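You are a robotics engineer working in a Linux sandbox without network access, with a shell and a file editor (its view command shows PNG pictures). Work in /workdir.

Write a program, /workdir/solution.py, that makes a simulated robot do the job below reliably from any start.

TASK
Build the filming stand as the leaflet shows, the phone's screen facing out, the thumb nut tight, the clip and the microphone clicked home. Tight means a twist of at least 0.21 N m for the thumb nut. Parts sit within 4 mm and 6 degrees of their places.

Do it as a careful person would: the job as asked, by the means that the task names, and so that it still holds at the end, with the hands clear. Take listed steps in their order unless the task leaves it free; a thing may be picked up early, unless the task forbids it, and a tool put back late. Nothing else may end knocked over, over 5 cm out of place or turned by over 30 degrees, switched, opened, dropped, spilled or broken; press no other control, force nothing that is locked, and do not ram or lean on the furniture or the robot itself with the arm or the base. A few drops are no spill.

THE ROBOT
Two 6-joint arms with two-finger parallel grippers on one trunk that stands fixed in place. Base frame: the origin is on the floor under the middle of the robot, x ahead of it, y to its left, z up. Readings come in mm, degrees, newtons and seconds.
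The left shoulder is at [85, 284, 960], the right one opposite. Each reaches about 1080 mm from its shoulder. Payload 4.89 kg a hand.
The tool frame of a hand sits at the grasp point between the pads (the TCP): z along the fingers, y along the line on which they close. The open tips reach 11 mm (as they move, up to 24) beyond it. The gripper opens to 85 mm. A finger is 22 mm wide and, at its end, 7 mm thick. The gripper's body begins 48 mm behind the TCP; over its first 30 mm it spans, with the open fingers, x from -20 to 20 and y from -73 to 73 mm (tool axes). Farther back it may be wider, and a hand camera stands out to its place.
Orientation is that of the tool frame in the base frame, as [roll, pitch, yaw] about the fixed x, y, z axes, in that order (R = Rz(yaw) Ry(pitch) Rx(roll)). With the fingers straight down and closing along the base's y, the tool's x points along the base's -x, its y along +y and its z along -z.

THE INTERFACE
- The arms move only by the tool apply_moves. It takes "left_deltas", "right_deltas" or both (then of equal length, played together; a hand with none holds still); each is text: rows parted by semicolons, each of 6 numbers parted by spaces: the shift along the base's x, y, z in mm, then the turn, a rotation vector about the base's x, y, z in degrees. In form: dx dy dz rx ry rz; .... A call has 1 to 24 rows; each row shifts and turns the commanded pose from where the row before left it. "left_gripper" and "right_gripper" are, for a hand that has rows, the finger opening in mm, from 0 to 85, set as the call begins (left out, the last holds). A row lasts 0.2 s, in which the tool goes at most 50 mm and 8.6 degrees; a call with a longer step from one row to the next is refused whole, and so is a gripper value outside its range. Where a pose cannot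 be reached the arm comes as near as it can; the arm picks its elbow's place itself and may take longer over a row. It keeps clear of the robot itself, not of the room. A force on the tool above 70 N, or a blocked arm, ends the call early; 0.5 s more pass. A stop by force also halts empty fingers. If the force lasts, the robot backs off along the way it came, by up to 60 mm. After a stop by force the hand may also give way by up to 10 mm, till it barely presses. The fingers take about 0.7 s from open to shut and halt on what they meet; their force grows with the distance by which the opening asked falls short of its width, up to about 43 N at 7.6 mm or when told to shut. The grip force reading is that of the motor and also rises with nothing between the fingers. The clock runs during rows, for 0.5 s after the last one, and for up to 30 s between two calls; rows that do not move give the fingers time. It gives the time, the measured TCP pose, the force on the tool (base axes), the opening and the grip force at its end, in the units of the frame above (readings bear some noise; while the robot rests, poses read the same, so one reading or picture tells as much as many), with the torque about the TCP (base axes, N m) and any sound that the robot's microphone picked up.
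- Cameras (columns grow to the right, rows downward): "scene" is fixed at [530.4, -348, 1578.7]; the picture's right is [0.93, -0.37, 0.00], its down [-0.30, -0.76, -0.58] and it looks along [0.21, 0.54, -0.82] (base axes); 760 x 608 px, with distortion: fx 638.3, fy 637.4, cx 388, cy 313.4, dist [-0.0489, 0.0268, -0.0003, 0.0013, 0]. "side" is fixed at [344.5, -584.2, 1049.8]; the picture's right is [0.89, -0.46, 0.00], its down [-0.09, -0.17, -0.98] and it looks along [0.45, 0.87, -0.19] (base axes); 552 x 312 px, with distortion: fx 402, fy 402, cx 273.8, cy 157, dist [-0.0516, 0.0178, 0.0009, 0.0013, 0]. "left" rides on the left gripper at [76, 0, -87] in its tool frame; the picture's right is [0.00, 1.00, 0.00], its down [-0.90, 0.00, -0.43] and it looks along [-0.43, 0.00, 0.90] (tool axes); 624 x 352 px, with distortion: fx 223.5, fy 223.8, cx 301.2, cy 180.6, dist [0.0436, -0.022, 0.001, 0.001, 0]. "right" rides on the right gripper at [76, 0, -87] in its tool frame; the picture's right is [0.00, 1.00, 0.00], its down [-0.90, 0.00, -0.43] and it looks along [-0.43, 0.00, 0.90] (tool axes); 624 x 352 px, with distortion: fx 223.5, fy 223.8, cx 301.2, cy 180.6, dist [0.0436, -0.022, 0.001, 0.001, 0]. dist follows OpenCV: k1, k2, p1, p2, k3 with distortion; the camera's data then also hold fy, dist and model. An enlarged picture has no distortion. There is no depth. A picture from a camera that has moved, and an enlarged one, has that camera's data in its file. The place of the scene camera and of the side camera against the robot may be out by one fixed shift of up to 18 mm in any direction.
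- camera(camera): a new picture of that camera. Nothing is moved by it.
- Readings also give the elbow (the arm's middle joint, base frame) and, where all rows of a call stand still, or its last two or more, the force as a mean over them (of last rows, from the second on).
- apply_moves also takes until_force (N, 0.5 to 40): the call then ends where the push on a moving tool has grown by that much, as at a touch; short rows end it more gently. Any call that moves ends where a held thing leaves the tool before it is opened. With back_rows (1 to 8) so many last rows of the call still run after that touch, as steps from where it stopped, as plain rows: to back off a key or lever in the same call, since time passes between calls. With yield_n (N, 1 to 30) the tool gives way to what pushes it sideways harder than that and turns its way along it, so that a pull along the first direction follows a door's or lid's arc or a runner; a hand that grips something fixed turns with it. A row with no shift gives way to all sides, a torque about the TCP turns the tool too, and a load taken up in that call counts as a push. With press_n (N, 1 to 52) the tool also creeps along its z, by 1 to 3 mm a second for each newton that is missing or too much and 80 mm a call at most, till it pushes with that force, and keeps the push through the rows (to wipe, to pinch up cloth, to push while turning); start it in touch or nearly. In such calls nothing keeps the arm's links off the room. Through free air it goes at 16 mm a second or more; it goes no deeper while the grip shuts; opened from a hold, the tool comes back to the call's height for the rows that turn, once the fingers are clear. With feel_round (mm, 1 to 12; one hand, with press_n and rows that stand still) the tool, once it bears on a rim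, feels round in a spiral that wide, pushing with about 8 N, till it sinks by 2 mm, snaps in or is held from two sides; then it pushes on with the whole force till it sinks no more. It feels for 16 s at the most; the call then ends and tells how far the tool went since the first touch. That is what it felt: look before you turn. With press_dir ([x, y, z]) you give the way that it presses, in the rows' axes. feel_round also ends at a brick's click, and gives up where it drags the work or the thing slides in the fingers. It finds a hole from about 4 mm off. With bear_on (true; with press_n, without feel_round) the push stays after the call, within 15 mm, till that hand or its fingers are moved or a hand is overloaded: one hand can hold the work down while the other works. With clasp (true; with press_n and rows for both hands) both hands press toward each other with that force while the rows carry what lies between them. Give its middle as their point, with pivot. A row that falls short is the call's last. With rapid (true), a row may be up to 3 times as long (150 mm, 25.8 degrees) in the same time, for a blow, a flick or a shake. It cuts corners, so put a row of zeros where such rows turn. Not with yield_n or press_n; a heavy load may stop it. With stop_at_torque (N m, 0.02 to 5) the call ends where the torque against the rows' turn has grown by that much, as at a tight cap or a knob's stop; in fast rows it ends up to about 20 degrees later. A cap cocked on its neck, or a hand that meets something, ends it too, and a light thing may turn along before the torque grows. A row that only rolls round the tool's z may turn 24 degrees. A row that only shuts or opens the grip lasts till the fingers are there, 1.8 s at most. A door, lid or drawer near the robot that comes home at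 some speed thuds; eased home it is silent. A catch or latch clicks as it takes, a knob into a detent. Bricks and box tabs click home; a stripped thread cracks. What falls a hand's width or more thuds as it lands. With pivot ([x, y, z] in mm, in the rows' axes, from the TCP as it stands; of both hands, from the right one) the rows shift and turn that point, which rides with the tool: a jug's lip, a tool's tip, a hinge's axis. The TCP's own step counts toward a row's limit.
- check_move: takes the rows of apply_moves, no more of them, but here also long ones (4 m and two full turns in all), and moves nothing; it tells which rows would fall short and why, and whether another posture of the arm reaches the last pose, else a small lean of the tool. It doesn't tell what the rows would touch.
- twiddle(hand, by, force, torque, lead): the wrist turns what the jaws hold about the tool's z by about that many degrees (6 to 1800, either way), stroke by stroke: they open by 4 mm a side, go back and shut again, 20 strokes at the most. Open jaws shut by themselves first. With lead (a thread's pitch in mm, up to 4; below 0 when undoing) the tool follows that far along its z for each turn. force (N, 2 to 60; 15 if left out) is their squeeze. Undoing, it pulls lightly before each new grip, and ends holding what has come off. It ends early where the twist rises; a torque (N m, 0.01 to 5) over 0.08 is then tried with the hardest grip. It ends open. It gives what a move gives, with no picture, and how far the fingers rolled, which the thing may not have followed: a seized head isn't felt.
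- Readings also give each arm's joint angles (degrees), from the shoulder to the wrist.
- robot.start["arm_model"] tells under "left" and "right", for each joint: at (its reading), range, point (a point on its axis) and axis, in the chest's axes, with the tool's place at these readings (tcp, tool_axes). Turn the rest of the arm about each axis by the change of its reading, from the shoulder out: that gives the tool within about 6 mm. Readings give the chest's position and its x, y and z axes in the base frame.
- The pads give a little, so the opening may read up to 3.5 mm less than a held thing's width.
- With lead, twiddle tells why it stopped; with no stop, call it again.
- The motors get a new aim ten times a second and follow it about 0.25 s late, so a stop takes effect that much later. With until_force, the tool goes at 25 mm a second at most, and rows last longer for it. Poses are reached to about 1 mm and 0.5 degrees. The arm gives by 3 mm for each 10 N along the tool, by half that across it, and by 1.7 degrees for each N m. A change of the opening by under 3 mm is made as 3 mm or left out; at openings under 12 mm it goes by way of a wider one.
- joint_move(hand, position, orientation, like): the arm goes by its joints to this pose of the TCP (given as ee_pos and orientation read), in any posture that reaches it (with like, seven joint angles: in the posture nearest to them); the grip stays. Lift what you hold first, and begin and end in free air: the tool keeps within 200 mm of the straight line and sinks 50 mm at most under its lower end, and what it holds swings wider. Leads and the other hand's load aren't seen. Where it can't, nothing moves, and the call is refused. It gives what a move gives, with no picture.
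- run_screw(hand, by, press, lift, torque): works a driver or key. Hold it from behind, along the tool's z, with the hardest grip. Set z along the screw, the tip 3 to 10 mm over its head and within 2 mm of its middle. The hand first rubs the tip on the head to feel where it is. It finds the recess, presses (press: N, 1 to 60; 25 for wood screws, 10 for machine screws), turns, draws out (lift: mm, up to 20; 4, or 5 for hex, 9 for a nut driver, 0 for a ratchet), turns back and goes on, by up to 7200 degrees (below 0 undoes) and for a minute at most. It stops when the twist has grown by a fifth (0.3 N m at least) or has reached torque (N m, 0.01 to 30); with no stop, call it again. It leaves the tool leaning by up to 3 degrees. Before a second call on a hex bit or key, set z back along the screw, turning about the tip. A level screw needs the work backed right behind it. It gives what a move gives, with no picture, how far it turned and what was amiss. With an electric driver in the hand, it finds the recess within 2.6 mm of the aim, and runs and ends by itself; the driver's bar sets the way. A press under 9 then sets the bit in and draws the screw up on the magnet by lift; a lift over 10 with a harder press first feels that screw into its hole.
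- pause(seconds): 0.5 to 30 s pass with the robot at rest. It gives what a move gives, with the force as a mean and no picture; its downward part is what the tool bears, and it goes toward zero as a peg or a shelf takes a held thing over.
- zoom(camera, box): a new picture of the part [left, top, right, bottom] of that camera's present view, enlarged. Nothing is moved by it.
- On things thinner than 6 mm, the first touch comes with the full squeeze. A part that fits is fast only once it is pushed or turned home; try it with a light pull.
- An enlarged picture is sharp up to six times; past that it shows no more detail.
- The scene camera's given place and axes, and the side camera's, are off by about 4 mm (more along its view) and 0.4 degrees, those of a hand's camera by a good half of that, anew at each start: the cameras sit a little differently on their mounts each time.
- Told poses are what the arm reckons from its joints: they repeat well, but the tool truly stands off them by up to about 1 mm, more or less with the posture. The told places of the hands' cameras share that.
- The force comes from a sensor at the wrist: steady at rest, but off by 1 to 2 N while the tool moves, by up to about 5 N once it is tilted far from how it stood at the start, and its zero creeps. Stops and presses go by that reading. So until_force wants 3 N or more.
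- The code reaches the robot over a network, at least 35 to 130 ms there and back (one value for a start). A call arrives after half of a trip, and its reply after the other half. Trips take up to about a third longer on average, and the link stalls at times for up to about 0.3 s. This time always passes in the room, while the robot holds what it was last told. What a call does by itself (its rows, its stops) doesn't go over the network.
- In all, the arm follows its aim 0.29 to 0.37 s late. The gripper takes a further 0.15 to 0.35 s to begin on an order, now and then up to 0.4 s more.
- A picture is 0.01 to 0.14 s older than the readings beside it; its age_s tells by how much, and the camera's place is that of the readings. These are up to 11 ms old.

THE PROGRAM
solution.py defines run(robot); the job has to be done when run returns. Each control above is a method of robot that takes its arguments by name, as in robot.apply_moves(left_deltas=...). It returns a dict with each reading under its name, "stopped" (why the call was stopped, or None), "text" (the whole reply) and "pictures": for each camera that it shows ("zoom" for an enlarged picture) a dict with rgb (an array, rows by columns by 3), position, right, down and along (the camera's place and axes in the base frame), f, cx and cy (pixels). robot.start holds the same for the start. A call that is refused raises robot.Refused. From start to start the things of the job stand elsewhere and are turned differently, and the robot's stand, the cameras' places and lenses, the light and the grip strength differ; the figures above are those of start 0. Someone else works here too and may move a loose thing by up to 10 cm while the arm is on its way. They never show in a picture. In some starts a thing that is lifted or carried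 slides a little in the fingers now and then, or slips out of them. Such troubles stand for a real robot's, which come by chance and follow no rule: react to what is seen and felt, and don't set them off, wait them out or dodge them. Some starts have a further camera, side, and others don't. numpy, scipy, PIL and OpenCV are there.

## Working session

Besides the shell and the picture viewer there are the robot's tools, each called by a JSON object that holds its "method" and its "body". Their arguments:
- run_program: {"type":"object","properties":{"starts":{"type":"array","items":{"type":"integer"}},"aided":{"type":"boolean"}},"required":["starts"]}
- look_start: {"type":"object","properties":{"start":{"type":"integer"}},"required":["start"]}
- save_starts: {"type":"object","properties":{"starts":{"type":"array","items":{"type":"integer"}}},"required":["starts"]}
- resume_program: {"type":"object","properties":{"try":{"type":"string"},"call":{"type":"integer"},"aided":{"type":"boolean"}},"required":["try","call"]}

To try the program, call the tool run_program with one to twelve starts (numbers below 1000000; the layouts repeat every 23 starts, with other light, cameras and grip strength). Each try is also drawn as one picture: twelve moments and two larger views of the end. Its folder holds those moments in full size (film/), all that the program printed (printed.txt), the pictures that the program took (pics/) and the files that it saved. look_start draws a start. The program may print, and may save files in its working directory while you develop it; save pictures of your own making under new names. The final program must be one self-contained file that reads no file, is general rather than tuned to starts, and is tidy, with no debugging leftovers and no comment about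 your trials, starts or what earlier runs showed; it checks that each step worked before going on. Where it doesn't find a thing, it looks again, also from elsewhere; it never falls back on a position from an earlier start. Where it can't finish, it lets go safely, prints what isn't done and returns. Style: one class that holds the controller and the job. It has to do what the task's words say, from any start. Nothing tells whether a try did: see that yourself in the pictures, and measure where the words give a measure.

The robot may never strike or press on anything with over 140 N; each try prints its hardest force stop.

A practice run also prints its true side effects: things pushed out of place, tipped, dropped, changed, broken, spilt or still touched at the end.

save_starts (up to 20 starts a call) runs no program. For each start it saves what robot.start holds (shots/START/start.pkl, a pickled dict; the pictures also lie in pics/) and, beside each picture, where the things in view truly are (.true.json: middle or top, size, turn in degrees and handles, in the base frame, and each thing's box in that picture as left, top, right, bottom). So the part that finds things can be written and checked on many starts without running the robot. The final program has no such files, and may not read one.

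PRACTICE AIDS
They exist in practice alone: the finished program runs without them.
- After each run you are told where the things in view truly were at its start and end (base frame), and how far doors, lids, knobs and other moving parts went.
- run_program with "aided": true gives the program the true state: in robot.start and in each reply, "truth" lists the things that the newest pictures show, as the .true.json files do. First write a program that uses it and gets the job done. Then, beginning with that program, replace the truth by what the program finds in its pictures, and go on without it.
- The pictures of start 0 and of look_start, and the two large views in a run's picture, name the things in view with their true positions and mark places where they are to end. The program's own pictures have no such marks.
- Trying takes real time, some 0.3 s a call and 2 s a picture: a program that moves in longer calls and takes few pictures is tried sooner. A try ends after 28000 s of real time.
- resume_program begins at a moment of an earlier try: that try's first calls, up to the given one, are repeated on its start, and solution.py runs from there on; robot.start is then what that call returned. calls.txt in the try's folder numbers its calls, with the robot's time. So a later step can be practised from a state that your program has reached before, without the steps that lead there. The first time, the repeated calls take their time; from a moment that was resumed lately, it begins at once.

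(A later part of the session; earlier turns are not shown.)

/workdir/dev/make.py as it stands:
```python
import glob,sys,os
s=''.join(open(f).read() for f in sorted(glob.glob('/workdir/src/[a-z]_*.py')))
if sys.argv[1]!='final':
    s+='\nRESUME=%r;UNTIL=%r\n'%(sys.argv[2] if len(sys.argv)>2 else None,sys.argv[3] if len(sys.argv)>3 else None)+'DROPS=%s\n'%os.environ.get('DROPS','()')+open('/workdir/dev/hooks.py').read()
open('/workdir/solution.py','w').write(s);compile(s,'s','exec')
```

```bash
cd /workdir && cp -r src /tmp/src_ctx11 && python dev/make.py dev && wc -l solution.py && python -c "import ast;ast.parse(open('solution.py').read())"
```

```text
2663 solution.py
```

{"method": "run_program", "body": {"starts": [65,66,68,69,70,71,72,73,74,75,81,83]}}

```text
start 65: the program ran to its end; ended at 997 s after 513 calls; force stops 0; side effects: none; picture: runs/032_start65/film.png
truly, at the start (base frame, mm): filming stand base middle [856.0, 97.0, 775.0], turned 98.0 degrees; power bank middle [696.0, -32.0, 770.0], turned 2.0 degrees; stand pole middle [955.0, 402.0, 812.0], turned -159.0 degrees; cross bar middle [670.0, 329.0, 757.0], turned -91.0 degrees; phone cradle middle [862.0, -159.0, 794.0], turned 78.0 degrees; phone middle [743.0, -138.0, 781.0], turned -85.0 degrees; video light middle [825.0, 348.0, 777.0], turned 114.0 degrees; light battery middle [648.0, 22.0, 768.0], turned -8.0 degrees; warm filter middle [782.0, -135.0, 777.0], turned -85.0 degrees; foam windscreen middle [786.0, 494.0, 763.0], turned -34.0 degrees; thumb nut middle [785.0, 244.0, 748.0], turned -92.0 degrees; phone clip middle [955.0, -20.0, 748.0], turned -95.0 degrees; microphone middle [946.0, 319.0, 752.0], turned -101.0 degrees; door lever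 middle [289.0, 672.0, 1021.0], turned to -0.0 degrees (shut 0.0, open 40.0); slotted wooden rest middle [763.0, -136.0, 751.0], turned -85.0 degrees; cheese waffle middle [714.0, -311.0, 789.0]
truly, at the end (base frame, mm): filming stand base middle [856.0, 98.0, 775.0], turned 97.0 degrees; power bank middle [892.0, 103.0, 786.0], turned -82.0 degrees; stand pole middle [827.0, 94.0, 828.0], turned 97.0 degrees; cross bar middle [851.0, 97.0, 893.0], turned 96.0 degrees; phone cradle middle [875.0, 100.0, 942.0], turned 97.0 degrees; phone middle [875.0, 99.0, 947.0], turned 96.0 degrees; video light middle [812.0, 207.0, 925.0], turned 97.0 degrees; light battery middle [799.0, 205.0, 938.0], turned 97.0 degrees; warm filter middle [832.0, 210.0, 941.0], turned -84.0 degrees; foam windscreen middle [839.0, -19.0, 966.0], turned -178.0 degrees; thumb nut middle [827.0, 94.0, 897.0], turned 21.0 degrees; phone clip middle [871.0, 99.0, 991.0], turned 98.0 degrees; microphone middle [839.0, -19.0, 931.0], turned 169.0 degrees; cheese waffle middle [714.0, -377.0, 789.0]; cheese waffle middle [714.0, -311.0, 789.0]; sausage patty middle [730.0, -507.0, 759.0], turned -90.0 degrees
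truly, parts that move: door lever turns from 0 (shut) to 40 (open) degrees: -0 at the start, -0 to -0 on the way, -0 at the end
mounted 12 calls 513 real 1821 cpu 231

start 66: the program ran to its end; ended at 1037 s after 534 calls; force stops 0; side effects: none; picture: runs/032_start66/film.png
truly, at the start (base frame, mm): filming stand base middle [892.0, 65.0, 775.0], turned 73.0 degrees; power bank middle [682.0, -110.0, 770.0], turned 25.0 degrees; stand pole middle [953.0, 416.0, 812.0], turned -14.0 degrees; cross bar middle [845.0, 268.0, 757.0], turned -14.0 degrees; phone cradle middle [995.0, -154.0, 794.0], turned 77.0 degrees; phone middle [792.0, -168.0, 781.0], turned -109.0 degrees; video light middle [703.0, 424.0, 777.0], turned -106.0 degrees; light battery middle [811.0, 371.0, 768.0], turned 25.0 degrees; warm filter middle [828.0, -180.0, 777.0], turned -109.0 degrees; foam windscreen middle [858.0, 501.0, 763.0], turned -59.0 degrees; thumb nut middle [713.0, 68.0, 748.0], turned 85.0 degrees; phone clip middle [655.0, -20.0, 748.0], turned -11.0 degrees; microphone middle [718.0, 525.0, 752.0], turned -161.0 degrees; door lever middle [289.0, 672.0, 1021.0], turned to -0.0 degrees (shut 0.0, open 40.0); cheese waffle middle [714.0, -311.0, 789.0]; slotted wooden rest middle [811.0, -174.0, 751.0], turned -109.0 degrees
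truly, at the end (base frame, mm): filming stand base middle [793.0, 25.0, 775.0], turned 72.0 degrees; power bank middle [827.0, 14.0, 786.0], turned 72.0 degrees; stand pole middle [764.0, 34.0, 828.0], turned 72.0 degrees; cross bar middle [788.0, 27.0, 893.0], turned 72.0 degrees; phone cradle middle [811.0, 20.0, 942.0], turned 73.0 degrees; phone middle [811.0, 20.0, 947.0], turned 73.0 degrees; video light middle [797.0, 144.0, 924.0], turned 73.0 degrees; light battery middle [784.0, 148.0, 938.0], turned 73.0 degrees; warm filter middle [817.0, 139.0, 940.0], turned -107.0 degrees; foam windscreen middle [730.0, -74.0, 966.0], turned 101.0 degrees; thumb nut middle [765.0, 35.0, 897.0], turned 114.0 degrees; phone clip middle [807.0, 22.0, 991.0], turned 74.0 degrees; microphone middle [730.0, -74.0, 931.0], turned 161.0 degrees; cheese waffle middle [714.0, -377.0, 789.0]; cheese waffle middle [714.0, -311.0, 789.0]; sausage patty middle [730.0, -507.0, 759.0], turned -90.0 degrees
truly, parts that move: door lever turns from 0 (shut) to 40 (open) degrees: -0 at the start, -0 to -0 on the way, -0 at the end
mounted 12 calls 534 real 2070 cpu 314

start 68: the program ran to its end; ended at 1110 s after 548 calls; force stops 0; side effects: none; picture: runs/032_start68/film.png
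truly, at the start (base frame, mm): filming stand base middle [847.0, 68.0, 775.0], turned 1.0 degrees; power bank middle [654.0, -110.0, 770.0], turned -76.0 degrees; stand pole middle [878.0, 381.0, 812.0], turned -9.0 degrees; cross bar middle [761.0, 264.0, 757.0], turned 174.0 degrees; phone cradle middle [935.0, -142.0, 794.0], turned 77.0 degrees; phone middle [758.0, -137.0, 781.0], turned -104.0 degrees; video light middle [785.0, 464.0, 777.0], turned -35.0 degrees; light battery middle [685.0, 130.0, 768.0], turned 97.0 degrees; warm filter middle [795.0, -146.0, 777.0], turned -104.0 degrees; foam windscreen middle [665.0, 552.0, 763.0], turned 129.0 degrees; thumb nut middle [727.0, 1.0, 748.0], turned 127.0 degrees; phone clip middle [650.0, 41.0, 748.0], turned 147.0 degrees; microphone middle [903.0, 465.0, 752.0], turned 21.0 degrees; door lever middle [289.0, 672.0, 1021.0], turned to -0.0 degrees (shut 0.0, open 40.0); slotted wooden rest middle [777.0, -142.0, 751.0], turned -104.0 degrees; cheese waffle middle [714.0, -311.0, 789.0]
truly, at the end (base frame, mm): filming stand base middle [848.0, 78.0, 775.0], turned 14.0 degrees; power bank middle [856.0, 44.0, 786.0], turned -166.0 degrees; stand pole middle [841.0, 107.0, 828.0], turned 14.0 degrees; cross bar middle [847.0, 84.0, 893.0], turned 14.0 degrees; phone cradle middle [853.0, 61.0, 942.0], turned 14.0 degrees; phone middle [853.0, 61.0, 947.0], turned 14.0 degrees; video light middle [952.0, 137.0, 925.0], turned 14.0 degrees; light battery middle [948.0, 150.0, 938.0], turned 14.0 degrees; warm filter middle [957.0, 117.0, 941.0], turned 14.0 degrees; foam windscreen middle [731.0, 80.0, 966.0], turned -1.0 degrees; thumb nut middle [841.0, 107.0, 897.0], turned 37.0 degrees; phone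 clip middle [853.0, 64.0, 991.0], turned 15.0 degrees; microphone middle [731.0, 80.0, 931.0], turned 114.0 degrees; door lever middle [289.0, 672.0, 1021.0], turned to -0.0 degrees (shut 0.0, open 40.0); cheese waffle middle [714.0, -377.0, 789.0]; cheese waffle middle [714.0, -311.0, 789.0]
truly, parts that move: door lever turns from 0 (shut) to 40 (open) degrees: -0 at the start, -0 to -0 on the way, -0 at the end
mounted 12 calls 548 real 2033 cpu 292

start 69: the program ran to its end; ended at 1120 s after 635 calls; force stops 0; side effects: none; picture: runs/032_start69/film.png
truly, at the start (base frame, mm): filming stand base middle [780.0, 81.0, 775.0], turned 95.0 degrees; power bank middle [698.0, -100.0, 770.0], turned -146.0 degrees; stand pole middle [850.0, 466.0, 812.0], turned 47.0 degrees; cross bar middle [775.0, 233.0, 757.0], turned 4.0 degrees; phone cradle middle [897.0, 12.0, 794.0], turned 97.0 degrees; phone middle [800.0, -157.0, 781.0], turned -81.0 degrees; video light middle [825.0, 355.0, 777.0], turned 71.0 degrees; light battery middle [672.0, 562.0, 768.0], turned -156.0 degrees; warm filter middle [838.0, -151.0, 777.0], turned -81.0 degrees; foam windscreen middle [663.0, 131.0, 763.0], turned -74.0 degrees; thumb nut middle [959.0, 35.0, 748.0], turned -56.0 degrees; phone clip middle [671.0, 17.0, 748.0], turned -40.0 degrees; microphone middle [945.0, 347.0, 752.0], turned 53.0 degrees; door lever middle [289.0, 672.0, 1021.0], turned to -0.0 degrees (shut 0.0, open 40.0); cheese waffle middle [714.0, -311.0, 789.0]; slotted wooden rest middle [820.0, -154.0, 751.0], turned -81.0 degrees
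truly, at the end (base frame, mm): filming stand base middle [760.0, 81.0, 775.0], turned 95.0 degrees; power bank middle [796.0, 84.0, 786.0], turned -86.0 degrees; stand pole middle [730.0, 79.0, 828.0], turned 95.0 degrees; cross bar middle [755.0, 81.0, 893.0], turned 94.0 degrees; phone cradle middle [778.0, 83.0, 942.0], turned 94.0 degrees; phone middle [778.0, 84.0, 947.0], turned 94.0 degrees; video light middle [720.0, 193.0, 925.0], turned 93.0 degrees; light battery middle [707.0, 192.0, 938.0], turned 93.0 degrees; warm filter middle [742.0, 194.0, 940.0], turned -87.0 degrees; foam windscreen middle [738.0, -34.0, 966.0], turned -26.0 degrees; thumb nut middle [730.0, 80.0, 897.0], turned -111.0 degrees; phone clip middle [775.0, 83.0, 991.0], turned 94.0 degrees; microphone middle [738.0, -34.0, 931.0], turned 171.0 degrees; door lever middle [289.0, 672.0, 1021.0], turned to -0.0 degrees (shut 0.0, open 40.0)
truly, parts that move: door lever turns from 0 (shut) to 40 (open) degrees: -0 at the start, -0 to -0 on the way, -0 at the end
mounted 12 calls 635 real 1951 cpu 262

start 70: the program ran to its end; ended at 973 s after 537 calls; force stops 0; side effects: none; picture: runs/032_start70/film.png
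truly, at the start (base frame, mm): filming stand base middle [816.0, 95.0, 775.0], turned 149.0 degrees; power bank middle [883.0, -67.0, 770.0], turned -59.0 degrees; stand pole middle [775.0, 335.0, 812.0], turned -6.0 degrees; cross bar middle [795.0, 245.0, 757.0], turned 0.0 degrees; phone cradle middle [965.0, -90.0, 794.0], turned 98.0 degrees; phone middle [755.0, -133.0, 781.0], turned -81.0 degrees; video light middle [785.0, 504.0, 777.0], turned 72.0 degrees; light battery middle [917.0, 429.0, 768.0], turned -72.0 degrees; warm filter middle [793.0, -127.0, 777.0], turned -81.0 degrees; foam windscreen middle [703.0, 346.0, 763.0], turned 16.0 degrees; thumb nut middle [1005.0, 101.0, 748.0], turned 13.0 degrees; phone clip middle [654.0, 17.0, 748.0], turned -163.0 degrees; microphone middle [967.0, 365.0, 752.0], turned -175.0 degrees; door lever middle [289.0, 672.0, 1021.0], turned to -0.0 degrees (shut 0.0, open 40.0); slotted wooden rest middle [775.0, -130.0, 751.0], turned -81.0 degrees; cheese waffle middle [714.0, -311.0, 789.0]
truly, at the end (base frame, mm): filming stand base middle [796.0, 95.0, 775.0], turned 149.0 degrees; power bank middle [814.0, 126.0, 786.0], turned -31.0 degrees; stand pole middle [781.0, 70.0, 828.0], turned -31.0 degrees; cross bar middle [794.0, 91.0, 893.0], turned 148.0 degrees; phone cradle middle [806.0, 111.0, 942.0], turned 148.0 degrees; phone middle [805.0, 112.0, 947.0], turned 148.0 degrees; video light middle [683.0, 128.0, 925.0], turned 149.0 degrees; light battery middle [676.0, 116.0, 938.0], turned -31.0 degrees; warm filter middle [693.0, 146.0, 940.0], turned -31.0 degrees; foam windscreen middle [878.0, 11.0, 966.0], turned -49.0 degrees; thumb nut middle [781.0, 70.0, 897.0], turned -179.0 degrees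; phone clip middle [804.0, 109.0, 991.0], turned 149.0 degrees; microphone middle [878.0, 11.0, 931.0], turned -132.0 degrees; cheese waffle middle [714.0, -377.0, 789.0]; cheese waffle middle [714.0, -311.0, 789.0]; sausage patty middle [730.0, -507.0, 759.0], turned -90.0 degrees
truly, parts that move: door lever turns from 0 (shut) to 40 (open) degrees: -0 at the start, -0 to -0 on the way, -0 at the end
mounted 12 calls 537 real 1812 cpu 231

start 71: the program ran to its end; ended at 898 s after 449 calls; force stops 0; side effects: none; picture: runs/032_start71/film.png
truly, at the start (base frame, mm): filming stand base middle [606.0, -618.0, 775.0], turned -54.0 degrees; power bank middle [240.0, -689.0, 770.0], turned -164.0 degrees; stand pole middle [812.0, -227.0, 812.0], turned 75.0 degrees; cross bar middle [648.0, -419.0, 757.0], turned -46.0 degrees; phone cradle middle [523.0, -813.0, 794.0], turned -159.0 degrees; phone middle [398.0, -666.0, 781.0], turned -153.0 degrees; video light middle [762.0, -361.0, 777.0], turned -126.0 degrees; light battery middle [466.0, -531.0, 768.0], turned 144.0 degrees; warm filter middle [416.0, -700.0, 777.0], turned -153.0 degrees; foam windscreen middle [824.0, -476.0, 763.0], turned 179.0 degrees; thumb nut middle [309.0, -603.0, 748.0], turned -167.0 degrees; phone clip middle [678.0, -309.0, 748.0], turned 0.0 degrees; microphone middle [504.0, -445.0, 752.0], turned -85.0 degrees; green plate middle [318.0, -948.0, 749.0], turned -135.0 degrees; cheese waffle middle [214.0, -796.0, 789.0]; cheese waffle middle [168.0, -842.0, 789.0]
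truly, at the end (base frame, mm): filming stand base middle [606.0, -618.0, 775.0], turned -54.0 degrees; power bank middle [576.0, -639.0, 786.0], turned 126.0 degrees; stand pole middle [630.0, -600.0, 828.0], turned -54.0 degrees; cross bar middle [610.0, -615.0, 893.0], turned -54.0 degrees; phone cradle middle [591.0, -629.0, 942.0], turned -54.0 degrees; phone middle [590.0, -630.0, 947.0], turned -54.0 degrees; video light middle [698.0, -692.0, 925.0], turned -54.0 degrees; light battery middle [709.0, -684.0, 938.0], turned -54.0 degrees; warm filter middle [681.0, -704.0, 941.0], turned 126.0 degrees; foam windscreen middle [563.0, -508.0, 966.0], turned 142.0 degrees; thumb nut middle [629.0, -601.0, 897.0], turned 106.0 degrees; phone clip middle [594.0, -627.0, 991.0], turned -54.0 degrees; microphone middle [563.0, -508.0, 931.0], turned 21.0 degrees; door middle [404.0, 404.0, 999.0], turned to 0.0 degrees (shut 0.0, open 100.0); slotted wooden rest middle [407.0, -684.0, 751.0], turned -153.0 degrees; door lever middle [609.0, 200.0, 1021.0], turned to -0.0 degrees (shut 0.0, open 40.0)
truly, parts that move: door lever turns from 0 (shut) to 40 (open) degrees: -0 at the start, -0 to -0 on the way, -0 at the end; door turns from 0 (shut) to 100 (open) degrees: 0 at the start, 0 to 0 on the way, 0 at the end
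mounted 12 calls 449 real 1766 cpu 233

start 72: the program ran to its end; ended at 1142 s after 605 calls; force stops 0; side effects: none; picture: runs/032_start72/film.png
truly, at the start (base frame, mm): filming stand base middle [827.0, 43.0, 775.0], turned 69.0 degrees; power bank middle [738.0, -211.0, 770.0], turned -120.0 degrees; stand pole middle [1015.0, 283.0, 812.0], turned 17.0 degrees; cross bar middle [862.0, 198.0, 757.0], turned 1.0 degrees; phone cradle middle [963.0, 5.0, 794.0], turned -92.0 degrees; phone middle [835.0, -160.0, 781.0], turned -87.0 degrees; video light middle [811.0, 302.0, 777.0], turned -134.0 degrees; light battery middle [937.0, 497.0, 768.0], turned 79.0 degrees; warm filter middle [874.0, -158.0, 777.0], turned -87.0 degrees; foam windscreen middle [714.0, 467.0, 763.0], turned -10.0 degrees; thumb nut middle [1016.0, -89.0, 748.0], turned 179.0 degrees; phone clip middle [683.0, -36.0, 748.0], turned 128.0 degrees; microphone middle [894.0, 415.0, 752.0], turned -136.0 degrees; door lever middle [339.0, 622.0, 1021.0], turned to -0.0 degrees (shut 0.0, open 40.0)
truly, at the end (base frame, mm): filming stand base middle [797.0, 43.0, 775.0], turned 69.0 degrees; power bank middle [831.0, 30.0, 786.0], turned -111.0 degrees; stand pole middle [769.0, 54.0, 828.0], turned 70.0 degrees; cross bar middle [792.0, 45.0, 893.0], turned 69.0 degrees; phone cradle middle [814.0, 37.0, 942.0], turned 69.0 degrees; phone middle [815.0, 37.0, 947.0], turned 69.0 degrees; video light middle [808.0, 161.0, 925.0], turned 70.0 degrees; light battery middle [795.0, 166.0, 938.0], turned -111.0 degrees; warm filter middle [828.0, 154.0, 941.0], turned -110.0 degrees; foam windscreen middle [729.0, -53.0, 966.0], turned 171.0 degrees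; thumb nut middle [770.0, 54.0, 897.0], turned -128.0 degrees; phone clip middle [811.0, 38.0, 992.0], turned 69.0 degrees; microphone middle [729.0, -52.0, 931.0], turned 133.0 degrees; cheese waffle middle [764.0, -427.0, 789.0]; cheese waffle middle [764.0, -361.0, 789.0]; waffle stand middle [765.0, -395.0, 766.0], turned -90.0 degrees
truly, parts that move: door lever turns from 0 (shut) to 40 (open) degrees: -0 at the start, -0 to -0 on the way, -0 at the end
mounted 12 calls 605 real 2085 cpu 290

start 73: the program ran to its end; ended at 1315 s after 669 calls; force stops 0; side effects: none; picture: runs/032_start73/film.png
truly, at the start (base frame, mm): filming stand base middle [804.0, 112.0, 775.0], turned 9.0 degrees; power bank middle [730.0, -171.0, 770.0], turned 70.0 degrees; stand pole middle [887.0, 448.0, 812.0], turned -130.0 degrees; cross bar middle [778.0, 273.0, 757.0], turned -6.0 degrees; phone cradle middle [905.0, -201.0, 794.0], turned 180.0 degrees; phone middle [812.0, -67.0, 781.0], turned -80.0 degrees; video light middle [777.0, 491.0, 777.0], turned 1.0 degrees; light battery middle [817.0, 410.0, 768.0], turned 90.0 degrees; warm filter middle [850.0, -60.0, 777.0], turned -80.0 degrees; foam windscreen middle [950.0, 306.0, 763.0], turned 1.0 degrees; thumb nut middle [960.0, -23.0, 748.0], turned 100.0 degrees; phone clip middle [681.0, 40.0, 748.0], turned 90.0 degrees; microphone middle [650.0, 404.0, 752.0], turned -1.0 degrees; door lever middle [289.0, 672.0, 1021.0], turned to -0.0 degrees (shut 0.0, open 40.0); slotted wooden rest middle [832.0, -64.0, 751.0], turned -80.0 degrees; cheese waffle middle [714.0, -311.0, 789.0]
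truly, at the end (base frame, mm): filming stand base middle [815.0, 112.0, 775.0], turned 35.0 degrees; power bank middle [835.0, 82.0, 786.0], turned 35.0 degrees; stand pole middle [798.0, 137.0, 828.0], turned -145.0 degrees; cross bar middle [812.0, 116.0, 893.0], turned 34.0 degrees; phone cradle middle [826.0, 97.0, 942.0], turned 34.0 degrees; phone middle [826.0, 97.0, 947.0], turned 34.0 degrees; video light middle [891.0, 202.0, 925.0], turned 35.0 degrees; light battery middle [883.0, 213.0, 938.0], turned -146.0 degrees; warm filter middle [903.0, 185.0, 940.0], turned 35.0 degrees; foam windscreen middle [703.0, 73.0, 966.0], turned -10.0 degrees; thumb nut middle [798.0, 137.0, 897.0], turned 29.0 degrees; phone clip middle [824.0, 100.0, 991.0], turned 34.0 degrees; microphone middle [704.0, 73.0, 931.0], turned 138.0 degrees; cheese waffle middle [714.0, -377.0, 789.0]; cheese waffle middle [714.0, -311.0, 789.0]; sausage patty middle [730.0, -507.0, 759.0], turned -90.0 degrees
truly, parts that move: door lever turns from 0 (shut) to 40 (open) degrees: -0 at the start, -0 to -0 on the way, -0 at the end
mounted 12 calls 669 real 2519 cpu 553

start 74: the program ran to its end; ended at 1039 s after 548 calls; force stops 0; side effects: none; picture: runs/032_start74/film.png
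truly, at the start (base frame, mm): filming stand base middle [848.0, 72.0, 775.0], turned -87.0 degrees; power bank middle [715.0, 121.0, 770.0], turned -171.0 degrees; stand pole middle [860.0, 372.0, 812.0], turned -1.0 degrees; cross bar middle [842.0, 241.0, 757.0], turned 1.0 degrees; phone cradle middle [1022.0, -146.0, 794.0], turned 19.0 degrees; phone middle [684.0, -117.0, 781.0], turned -82.0 degrees; video light middle [696.0, 471.0, 777.0], turned -27.0 degrees; light battery middle [783.0, -70.0, 768.0], turned 42.0 degrees; warm filter middle [722.0, -111.0, 777.0], turned -82.0 degrees; foam windscreen middle [859.0, 454.0, 763.0], turned 67.0 degrees; thumb nut middle [964.0, 55.0, 748.0], turned 92.0 degrees; phone clip middle [686.0, 376.0, 748.0], turned -143.0 degrees; microphone middle [768.0, 362.0, 752.0], turned -164.0 degrees; door lever middle [289.0, 672.0, 1021.0], turned to -0.0 degrees (shut 0.0, open 40.0); slotted wooden rest middle [704.0, -114.0, 751.0], turned -82.0 degrees; cheese waffle middle [714.0, -311.0, 789.0]
truly, at the end (base frame, mm): filming stand base middle [819.0, 92.0, 775.0], turned -88.0 degrees; power bank middle [783.0, 90.0, 786.0], turned 92.0 degrees; stand pole middle [849.0, 93.0, 828.0], turned -88.0 degrees; cross bar middle [824.0, 91.0, 893.0], turned -88.0 degrees; phone cradle middle [801.0, 90.0, 942.0], turned -88.0 degrees; phone middle [801.0, 89.0, 947.0], turned -88.0 degrees; video light middle [855.0, -22.0, 924.0], turned -88.0 degrees; light battery middle [869.0, -21.0, 937.0], turned 92.0 degrees; warm filter middle [834.0, -23.0, 940.0], turned -88.0 degrees; foam windscreen middle [844.0, 205.0, 967.0], turned -165.0 degrees; thumb nut middle [848.0, 92.0, 897.0], turned -76.0 degrees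; phone clip middle [804.0, 90.0, 991.0], turned -88.0 degrees; microphone middle [844.0, 206.0, 931.0], turned 76.0 degrees; cheese waffle middle [714.0, -377.0, 789.0]; cheese waffle middle [714.0, -311.0, 789.0]; sausage patty middle [730.0, -507.0, 759.0], turned -90.0 degrees
truly, parts that move: door lever turns from 0 (shut) to 40 (open) degrees: -0 at the start, -0 to -0 on the way, -0 at the end
mounted 12 calls 548 real 1901 cpu 255

start 75: the program ran to its end; ended at 1022 s after 520 calls; force stops 0; side effects: none; picture: runs/032_start75/film.png
truly, at the start (base frame, mm): filming stand base middle [815.0, 53.0, 775.0], turned 96.0 degrees; power bank middle [659.0, -224.0, 770.0], turned -122.0 degrees; stand pole middle [940.0, 356.0, 812.0], turned 3.0 degrees; cross bar middle [858.0, 225.0, 757.0], turned 0.0 degrees; phone cradle middle [1007.0, -111.0, 794.0], turned 82.0 degrees; phone middle [749.0, -136.0, 781.0], turned -92.0 degrees; video light middle [741.0, 433.0, 777.0], turned 131.0 degrees; light battery middle [709.0, 520.0, 768.0], turned 139.0 degrees; warm filter middle [787.0, -138.0, 777.0], turned -92.0 degrees; foam windscreen middle [673.0, 12.0, 763.0], turned -67.0 degrees; thumb nut middle [876.0, 321.0, 748.0], turned -134.0 degrees; phone clip middle [936.0, -23.0, 748.0], turned 40.0 degrees; microphone middle [917.0, 485.0, 752.0], turned -177.0 degrees; cheese waffle middle [714.0, -311.0, 789.0]; slotted wooden rest middle [769.0, -137.0, 751.0], turned -92.0 degrees; cheese waffle middle [714.0, -377.0, 789.0]
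truly, at the end (base frame, mm): filming stand base middle [815.0, 53.0, 775.0], turned 96.0 degrees; power bank middle [851.0, 57.0, 786.0], turned -84.0 degrees; stand pole middle [785.0, 50.0, 828.0], turned 97.0 degrees; cross bar middle [810.0, 53.0, 893.0], turned 96.0 degrees; phone cradle middle [834.0, 55.0, 942.0], turned 96.0 degrees; phone middle [834.0, 56.0, 947.0], turned 96.0 degrees; video light middle [772.0, 163.0, 925.0], turned 96.0 degrees; light battery middle [759.0, 161.0, 938.0], turned 96.0 degrees; warm filter middle [793.0, 165.0, 941.0], turned -84.0 degrees; foam windscreen middle [797.0, -63.0, 966.0], turned -144.0 degrees; thumb nut middle [786.0, 50.0, 896.0], turned 107.0 degrees; phone clip middle [830.0, 55.0, 991.0], turned 97.0 degrees; microphone middle [797.0, -63.0, 930.0], turned 144.0 degrees; door lever middle [289.0, 672.0, 1021.0], turned to -0.0 degrees (shut 0.0, open 40.0)
truly, parts that move: door lever turns from 0 (shut) to 40 (open) degrees: -0 at the start, -0 to -0 on the way, -0 at the end
mounted 12 calls 520 real 2030 cpu 334

start 81: the program ran to its end; ended at 1126 s after 575 calls; force stops 0; side effects: none; picture: runs/032_start81/film.png
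truly, at the start (base frame, mm): filming stand base middle [810.0, 131.0, 775.0], turned -11.0 degrees; power bank middle [725.0, -35.0, 770.0], turned 176.0 degrees; stand pole middle [925.0, 518.0, 812.0], turned 169.0 degrees; cross bar middle [800.0, 267.0, 757.0], turned -2.0 degrees; phone cradle middle [954.0, -46.0, 794.0], turned -108.0 degrees; phone middle [785.0, -174.0, 781.0], turned -58.0 degrees; video light middle [845.0, 479.0, 777.0], turned -107.0 degrees; light battery middle [918.0, 380.0, 768.0], turned 8.0 degrees; warm filter middle [818.0, -154.0, 777.0], turned -58.0 degrees; foam windscreen middle [658.0, 115.0, 763.0], turned 12.0 degrees; thumb nut middle [670.0, 185.0, 748.0], turned -110.0 degrees; phone clip middle [824.0, -11.0, 748.0], turned -25.0 degrees; microphone middle [751.0, 437.0, 752.0], turned 59.0 degrees; door lever middle [289.0, 672.0, 1021.0], turned to -0.0 degrees (shut 0.0, open 40.0); cheese waffle middle [714.0, -311.0, 789.0]; slotted wooden rest middle [802.0, -163.0, 751.0], turned -58.0 degrees
truly, at the end (base frame, mm): filming stand base middle [802.0, 141.0, 775.0], turned 1.0 degrees; power bank middle [804.0, 105.0, 786.0], turned -179.0 degrees; stand pole middle [801.0, 171.0, 828.0], turned 2.0 degrees; cross bar middle [802.0, 146.0, 893.0], turned 1.0 degrees; phone cradle middle [803.0, 122.0, 942.0], turned 1.0 degrees; phone middle [803.0, 122.0, 947.0], turned 1.0 degrees; video light middle [915.0, 176.0, 925.0], turned 2.0 degrees; light battery middle [915.0, 190.0, 938.0], turned -178.0 degrees; warm filter middle [916.0, 155.0, 941.0], turned 2.0 degrees; foam windscreen middle [687.0, 167.0, 966.0], turned -91.0 degrees; thumb nut middle [801.0, 170.0, 897.0], turned 54.0 degrees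; phone clip middle [803.0, 126.0, 991.0], turned 2.0 degrees; microphone middle [687.0, 167.0, 930.0], turned -164.0 degrees; door lever middle [289.0, 672.0, 1021.0], turned to -0.0 degrees (shut 0.0, open 40.0); cheese waffle middle [714.0, -377.0, 789.0]; cheese waffle middle [714.0, -311.0, 789.0]
truly, parts that move: door lever turns from 0 (shut) to 40 (open) degrees: -0 at the start, -0 to -0 on the way, -0 at the end
mounted 12 calls 575 real 2141 cpu 323

start 83: the program ran to its end; ended at 1572 s after 790 calls; force stops 0; side effects: none; picture: runs/032_start83/film.png
truly, at the start (base frame, mm): filming stand base middle [872.0, 52.0, 775.0], turned -83.0 degrees; power bank middle [741.0, -21.0, 770.0], turned -94.0 degrees; stand pole middle [1025.0, 75.0, 812.0], turned 144.0 degrees; cross bar middle [837.0, 208.0, 757.0], turned 6.0 degrees; phone cradle middle [1030.0, -210.0, 794.0], turned 116.0 degrees; phone middle [786.0, -218.0, 781.0], turned -75.0 degrees; video light middle [887.0, 337.0, 777.0], turned -147.0 degrees; light battery middle [934.0, 464.0, 768.0], turned -4.0 degrees; warm filter middle [823.0, -208.0, 777.0], turned -75.0 degrees; foam windscreen middle [740.0, 312.0, 763.0], turned -85.0 degrees; thumb nut middle [907.0, -268.0, 748.0], turned 143.0 degrees; phone clip middle [803.0, -108.0, 748.0], turned 75.0 degrees; microphone middle [854.0, 459.0, 752.0], turned -71.0 degrees; door lever middle [339.0, 622.0, 1021.0], turned to -0.0 degrees (shut 0.0, open 40.0); slotted wooden rest middle [805.0, -213.0, 751.0], turned -75.0 degrees; cheese waffle middle [764.0, -361.0, 789.0]
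truly, at the end (base frame, mm): filming stand base middle [772.0, 13.0, 775.0], turned -83.0 degrees; power bank middle [736.0, 9.0, 786.0], turned 97.0 degrees; stand pole middle [802.0, 17.0, 828.0], turned -82.0 degrees; cross bar middle [777.0, 13.0, 893.0], turned -82.0 degrees; phone cradle middle [754.0, 10.0, 942.0], turned -82.0 degrees; phone middle [754.0, 9.0, 947.0], turned -82.0 degrees; video light middle [819.0, -96.0, 925.0], turned -82.0 degrees; light battery middle [832.0, -94.0, 938.0], turned -83.0 degrees; warm filter middle [798.0, -99.0, 941.0], turned -82.0 degrees; foam windscreen middle [787.0, 129.0, 966.0], turned -40.0 degrees; thumb nut middle [802.0, 16.0, 897.0], turned -134.0 degrees; phone clip middle [758.0, 10.0, 991.0], turned -81.0 degrees; microphone middle [787.0, 129.0, 931.0], turned 139.0 degrees; cheese waffle middle [764.0, -427.0, 789.0]; cheese waffle middle [764.0, -361.0, 789.0]; waffle stand middle [765.0, -395.0, 766.0], turned -90.0 degrees
truly, parts that move: door lever turns from 0 (shut) to 40 (open) degrees: -0 at the start, -0 to -0 on the way, -0 at the end
mounted 12 calls 790 real 2621 cpu 482
```

```bash
cd /workdir && cat dev/odd.sh && bash dev/odd.sh 032 2>&1 | cut -c1-220 | head -120
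```

```text
#!/bin/bash
# anomalies of runs
for d in "$@"; do for r in runs/$d*; do echo "== $r"; grep -E "FAIL (carry|gauge|secure|insert|locate|pick)|INJECT|shove|WRONG|look_for|search|put_back|press_down|again|VERDICT|Error|left the|heard: [^s]|move_base|choose_site -> \[|carry.*\[|sup 0\.[0-3]|blocked|above 70" $r/log.txt | sed -e 's/; the commanded pose.*//' -e 's/apply_moves //' | cut -c1-150; done; done
== runs/032_start65
 104  763  173 carry <nut left #24 [880.2 269.7]>
 130  822  217 carry <clip right #20 [729.1  29.7]>
 502 1803  980   >> follow stopped in row 11 (left hand): the held thing left the tool
 502 1803  982   FAIL insert <foam left #22 seat> -> False 
== runs/032_start66
  34  903   56  choose_site -> [2] 
  34  903   56 move_base [792.5  25.7 739.8] 
  34  903   56  carry <base left #12 [792.5  25.7]>
 129 1075  229 carry <nut left #27 [919.1 211.7]>
== runs/032_start68
  34  806   58  choose_site -> [2] 
  34  806   58 move_base [847.1  78.  740. ] 
  34  806   58  carry <base left #12 [847.1  78. ]>
 127 1012  237 carry <light left #10 [847.4 315.5]>
 148 1057  277 carry <mic left #10 [753.3 409.1]>
 523 1982 1065   >> grip stopped in row 4 (left hand): the held thing left the tool
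== runs/032_start69
  34  618   56  choose_site -> [2] 
  34  618   56 move_base [759.8  81.2 739.9] 
  34  618   56  carry <base left #12 [759.8  81.2]>
 127  876  211 carry <nut left #21 [907.7 202.7]>
 195  992  311   fit17 nut lrs sup 0.29/420 [-14.6   3.3   0.    0.   -0.    6. ] RIVAL 
 197  994  311   look_for nut [919.2 193.1 740. ]
 211 1009  319    search18 sightings nut 0.69 (array([954.8, 164.3, 739.9]), '') None
 216 1019  326    search19 confirm nut 0.69 (array([954.7, 164.1, 739.9]), '') None
 216 1019  326   FAIL locate left -> False 
 216 1019  326   FAIL pick_up <nut left #24 seat> -> False 
 216 1019  326  FAIL carry -> False 
 216 1021  326  carry <nut left #22 [915.2 215.7]>
 466 1607  840   >> follow heard: thud | stopped in row 22 (left hand): the held thing left the tool
 470 1613  859   look_for battery [ 734.7  239.2 1039.7]
 484 1636  867    search43 sightings battery 0.74 (array([648.7, 257.8, 750.7]), '') None
 487 1643  875    search44 confirm battery 0.80 (array([649.1, 257.8, 750.7]), '') None
 487 1643  875  FAIL carry -> False 
== runs/032_start70
  34  591   56  choose_site -> [2] 
  34  591   56 move_base [796.2  95.3 740. ] 
  34  591   56  carry <base left #13 [796.2  95.3]>
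 131  840  210 carry <nut left #29 [907.7 202.7]>
== runs/032_start71
 438 1748  879   >> follow stopped in row 16 (right hand): the held thing left the tool
 438 1748  883   FAIL insert <foam right #24 seat> -> False 
== runs/032_start72
  34  746   55  choose_site -> [2] 
  34  746   55 move_base [797.1  42.7 739.8] 
  34  746   55  carry <base left #12 [797.1  42.7]>
 120  977  226 carry <nut right #20 [ 939.9 -252.2]>
 144 1018  271 carry <cradle right #40 [ 766.4 -234. ]>
 173 1073  317 carry <battery left #127 [734.5 359.4]>
 539 1972 1044   press_down <mic left #16 seat>
== runs/032_start73
  34  703   57  choose_site -> [2] 
  34  703   57 move_base [814.7 112.6 739.8] 
  34  703   57  carry <base left #12 [814.7 112.6]>
 133  949  238 carry <nut right #28 [749.  -94.6]>
 165 1000  296 carry <cradle right #13 [ 709.2 -149.2]>
 184 1048  335 carry <light left #58 [759.6 481.7]>
 197 1064  356  >> follow stopped in row 6 (left hand): the held thing left the tool
 201 1071  367  look_for light [775.8 468.7 905.6]
 215 1266  372   search16 sightings light 0.57 (array([763.8, 466.1, 767. ]), '') None
 219 1292  408   search17 confirm light 0.60 (array([764.2, 466.1, 766.7]), '') None
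 219 1292  408 FAIL carry -> False 
 219 1305  408 carry <light left #72 [1006.6  440.9]>
 226 1321  433  look_for battery [817.4 410.4 740.1]
 240 1333  441   search19 sightings battery 0.74 (array([823.4, 392.3, 740.2]), '') None
 244 1343  450   search20 confirm battery 0.69 (array([823.8, 391.6, 740.7]), '') None
 244 1343  450  FAIL locate left -> False 
 244 1343  450  FAIL pick_up <light left #72 [1006.6  440.9]> -> False 
 244 1343  450 FAIL carry -> False 
 244 1356  450 carry <light left #72 [1006.6  440.9]>
 255 1375  478  >> follow stopped in row 6 (left hand): the held thing left the tool
 259 1379  487  look_for light [811.3 434.3 881.7]
 273 1667  495   search22 sightings light 0.57 (array([769.1, 491.9, 766.8]), '') None
 277 1697  530   search23 confirm light 0.55 (array([768.8, 491.3, 767. ]), '') None
 277 1697  530 FAIL carry -> False 
 504 2249 1068   fit48 battery lrs sup 0.30/311 [ 0.3 -1.1 -0.  -0.   0.  -0.4]  
 506 2250 1068   look_for battery [824.9 391.7 740.6]
 520 2264 1075    search49 sightings battery 0.82 (array([833.4, 388.2, 795.9]), '') None
 525 2272 1082    search50 confirm battery 0.65 (array([833.1, 387.3, 796.5]), '') None
 525 2272 1082   FAIL locate left -> False 
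 525 2272 1082   FAIL pick_up <battery left #27 seat> -> False 
 525 2272 1082  FAIL carry -> False 
== runs/032_start74
  34  606   56  choose_site -> [2] 
  34  606   56 move_base [818.5  91.3 740.1] bank
  34  618   56  carry <bank left #24 [948.5 414.2]>
  54  695  114  carry <base left #12 [818.5  91.3]>
 140  926  251 carry <nut left #20 [926.  328.8]>
 165  968  290 carry <cradle right #8 [699.3 121.9]>
 429 1673  862   fit44 light lrr sup 0.39/688 [ 0.   0.4  0.3 -0.1  0.1 -0.2]  
 537 1884 1022   >> follow stopped in row 5 (left hand): the held thing left the tool
 537 1884 1024   FAIL insert <foam left #23 seat> -> False 
== runs/032_start75
 105  759  175 carry <clip right #70 [ 849.4 -200. ]>
 339 1396  708   fit32 light ls sup 0.08/1243 [-0.2  0.9 -0.  -0.   0.   0.8]  
 341 1399  708   look_for light [741.3 432.7 740.2]
 355 1658  718    search33 sightings light 0.56 (array([664.6, 379.7, 740.1]), '') None
 359 1690  752    search34 confirm light 0.57 (array([665.1, 379.7, 740.1]), '') None
 359 1690  752   FAIL locate left -> False 
 359 1690  752   FAIL pick_up <light left #8 seat> -> False 
 359 1690  752  FAIL carry -> False 
 501 1988  985   >> grip stopped in row 4 (right hand): the held thing left the tool
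== runs/032_start81
  35  909   62  choose_site -> [2] 
  35  909   62 move_base [801.4 140.6 739.7] 
  35  910   62  carry <base left #12 [801.4 140.6]>
 117 1076  223 carry <nut left #24 [841.1 389.4]>
 138 1122  266 carry <light left #10 [728.8   1.1]>
 514 2030 1034   press_down <mic left #12 seat>
 564 2126 1106   >> follow stopped in row 16 (left hand): the held thing left the tool
 564 2126 1110   FAIL insert <foam left #22 seat> -> False 
== runs/032_start83
  34  916   60  choose_site -> [2] 
  34  916   60 move_base [772.6  12.3 739.8] bank
  34  921   60  carry <bank right #24 [ 882.9 -139.9]>
  60  973  136  carry <base left #11 [772.6  12.3]>
 137 1104  259   >> follow stopped in row 11 (left hand): the held thing left the tool
 140 1107  270   look_for pole [833.5  36.2 978.7]
 154 1209  277    search10 sightings pole 0.64 (array([908.5,  70.8, 762.5]), '') None
```

```bash
cd /workdir && bash dev/odd.sh 032_start83 2>&1 | cut -c1-200 | tail -n +6; cat dev/lg.sh; for s in 72 81; do echo "== $s"; grep -n -E "heard|press|offset|secure|carry <mic" runs/032_start$s/log.txt | cut -c1-170 | tail -14; done; grep -L "mounted 12" runs/032*/printed.txt; grep -h -E "not sure|Stopped" runs/032*/printed.txt
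```

```text
 137 1104  259   >> follow stopped in row 11 (left hand): the held thing left the tool
 140 1107  270   look_for pole [833.5  36.2 978.7]
 154 1209  277    search10 sightings pole 0.64 (array([908.5,  70.8, 762.5]), '') None
 159 1234  312    search11 confirm pole 0.61 (array([909. ,  70.5, 762.2]), '') None
 159 1234  312  FAIL carry -> False 
 188 1289  365 carry <cradle right #49 [ 936.1 -180.4]>
 213 1324  406 carry <clip left #74 [927.6 177.2]>
 244 1371  454 carry <light left #9 [864.8 321.1]>
 270 1419  496 carry <battery left #29 [ 724.4 -244.2]>
 524 2111 1088   >> follow heard: thud | stopped in row 20 (right hand): the held thing left the tool
 528 2116 1112   look_for battery [ 865.  -115.5 1042.5]
 542 2131 1122    search49 sightings battery 0.75 (array([ 878.8, -165.8,  759. ]), '') None
 547 2139 1130    search50 confirm battery 0.55 (array([ 861.3, -217.5,  758.9]), '') None
 547 2139 1130  FAIL carry -> False 
 551 2149 1140  shove battery
 560 2170 1172   look_for battery [ 914.9 -185.3  757.7]
 574 2183 1179    search51 sightings battery 0.77 (array([ 911.7, -184.6,  758.1]), '') None
 579 2191 1187    search52 confirm battery 0.62 (array([ 912.1, -184.6,  758.7]), '') None
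 584 2210 1201  carry <battery right #108 [ 736.2 -245.7]>
 606 2288 1271  carry <battery right #116 [ 908.6 -217.5]>
 733 2521 1488   press_down <mic left #31 seat>
#!/bin/bash
awk -v a=$2 -v b=$3 '$1>=a && $1<=b' /workdir/runs/$1/log.txt | sed -e 's/; the commanded pose.*//' -e 's/^ *\([0-9]*\) *[0-9]* *[0-9]* /\1 /' -e 's/  */ /g' -e 's/array//' -e 's/apply_moves //' | cut -c1-${W:-170}
== 72
94: 276 1409  636    offset nut -> [-0.   0.1 -0.  -0.1 -0.4  0.2] 
108: 309 1481  684    offset cradle -> [-0.1  0.   0.3 -0.  -0.1  0.5] 
122: 341 1560  734    offset phone -> [ 0.4  1.2  0.2  1.1 -0.   0. ] 
134: 380 1654  793   >> apply_moves nudge heard: snap
139: 389 1668  802    offset clip -> [ 0.1 -0.1  0.6 -0.1 -0.   0.1] 
153: 423 1737  859    offset light -> [-1.2  1.9  0.3  0.1  0.   1. ] 
167: 456 1798  909    offset battery -> [ 0.2 -0.3  0.8 -0.4  0.1 -0.8] 
180: 487 1863  964    offset filter -> [-0.  -1.2  0.1 -1.2  0.2 -0.4] 
182: 487 1864  964  carry <mic left #16 seat>
196: 539 1972 1044    offset mic -> [ 0.2  0.3  1.8  0.4  0.1 -1.3] 
197: 539 1972 1044   press_down <mic left #16 seat>
199: 554 2003 1065    >> apply_moves nudge heard: snap
203: 561 2013 1071    offset mic -> [ 0.4  0.   0.7  0.3  0.2 -1.5] 
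219: 603 2081 1134    offset foam -> [-0.2 -0.5 -0.1  0.1 -0.6  0.9] 
== 81
86: 231 1455  583    offset nut -> [ 0.1  0.2 -0.1  0.  -0.3  0.3] 
100: 266 1532  636    offset cradle -> [-0.2  0.   0.8 -0.1 -0.1  0.6] 
114: 299 1611  690    offset phone -> [ 0.2 -0.1  0.2 -0.4  0.1  0. ] 
126: 334 1686  745   >> apply_moves nudge heard: snap
130: 342 1699  753    offset clip -> [-0.1 -0.   0.5 -0.2 -0.2  0.4] 
148: 386 1799  826    offset light -> [-0.4  2.1  0.5  0.3  0.4  0.5] 
162: 425 1862  888    offset battery -> [0.1 0.3 1.  0.1 0.2 0.1] 
175: 461 1938  951    offset filter -> [ 0.7 -0.  -0.   1.3  0.   0.2] 
177: 461 1944  951  carry <mic left #12 seat>
190: 514 2030 1034    offset mic -> [ 0.3 -0.2  1.7 -0.2 -0.2 -1.8] 
191: 514 2030 1034   press_down <mic left #12 seat>
193: 527 2065 1053    >> apply_moves nudge heard: snap
197: 534 2075 1059    offset mic -> [ 0.3  0.1  0.3 -0.3 -0.2 -1.2] 
215: 573 2137 1116    offset foam -> [-0.4  0.1  0.5 -0.3 -0.8  0.1] 
```

```bash
cd /workdir && for r in runs/032*; do echo "$r snaps $(grep -c 'heard: snap' $r/log.txt) torque $(grep -c 'rose to the torque' $r/log.txt) thud $(grep -c 'thud' $r/log.txt)"; done; ls runs/032_start81
```

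```text
runs/032_start65 snaps 2 torque 1 thud 0
runs/032_start66 snaps 2 torque 1 thud 0
runs/032_start68 snaps 2 torque 1 thud 0
runs/032_start69 snaps 2 torque 1 thud 1
runs/032_start70 snaps 2 torque 1 thud 0
runs/032_start71 snaps 2 torque 1 thud 0
runs/032_start72 snaps 2 torque 1 thud 0
runs/032_start73 snaps 2 torque 1 thud 0
runs/032_start74 snaps 2 torque 1 thud 0
runs/032_start75 snaps 2 torque 1 thud 0
runs/032_start81 snaps 2 torque 1 thud 0
runs/032_start83 snaps 2 torque 1 thud 1
calls.txt
film
film.png
fit001.jpg
fit001.pkl
fit002.jpg
fit002.pkl
fit003.jpg
fit003.pkl
fit004.jpg
fit004.pkl
fit005.jpg
fit005.pkl
fit006.jpg
fit006.pkl
fit007.jpg
fit007.pkl
fit008.jpg
fit008.pkl
fit009.jpg
fit009.pkl
fit010.jpg
fit010.pkl
fit011.jpg
fit011.pkl
fit012.jpg
fit012.pkl
fit013.jpg
fit013.pkl
fit014.jpg
fit014.pkl
fit015.jpg
fit015.pkl
fit016.jpg
fit016.pkl
fit017.jpg
fit017.pkl
fit018.jpg
fit018.pkl
fit019.jpg
fit019.pkl
fit020.jpg
fit020.pkl
fit021.jpg
fit021.pkl
fit022.jpg
fit022.pkl
fit023.jpg
fit023.pkl
fit024.jpg
fit024.pkl
fit025.jpg
fit025.pkl
fit026.jpg
fit026.pkl
fit027.jpg
fit027.pkl
fit028.jpg
fit028.pkl
fit029.jpg
fit029.pkl
fit030.jpg
fit030.pkl
fit031.jpg
fit031.pkl
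fit032.jpg
fit032.pkl
fit033.jpg
fit033.pkl
fit034.jpg
fit034.pkl
fit035.jpg
fit035.pkl
fit036.jpg
fit036.pkl
fit037.jpg
fit037.pkl
fit038.jpg
fit038.pkl
fit039.jpg
fit039.pkl
fit040.jpg
fit040.pkl
fit041.jpg
fit041.pkl
fit042.jpg
fit042.pkl
fit043.jpg
fit043.pkl
fit044.jpg
fit044.pkl
fit045.jpg
fit045.pkl
fit046.jpg
fit046.pkl
fit047.jpg
fit047.pkl
fit048.jpg
fit048.pkl
fit049.jpg
fit049.pkl
fit050.jpg
fit050.pkl
fit051.jpg
fit051.pkl
fit052.jpg
fit052.pkl
fit053.jpg
fit053.pkl
fit054.jpg
fit054.pkl
fit055.jpg
fit055.pkl
fit056.jpg
fit056.pkl
fit057.jpg
fit057.pkl
log.txt
pics
printed.txt
solution.py
state_bank_54.pkl
state_bar_162.pkl
state_battery_386.pkl
state_clip_299.pkl
state_cradle_231.pkl
state_filter_425.pkl
state_foam_534.pkl
state_light_342.pkl
state_mic_461.pkl
state_nut_196.pkl
state_phone_266.pkl
state_pole_89.pkl
survey.pkl
```

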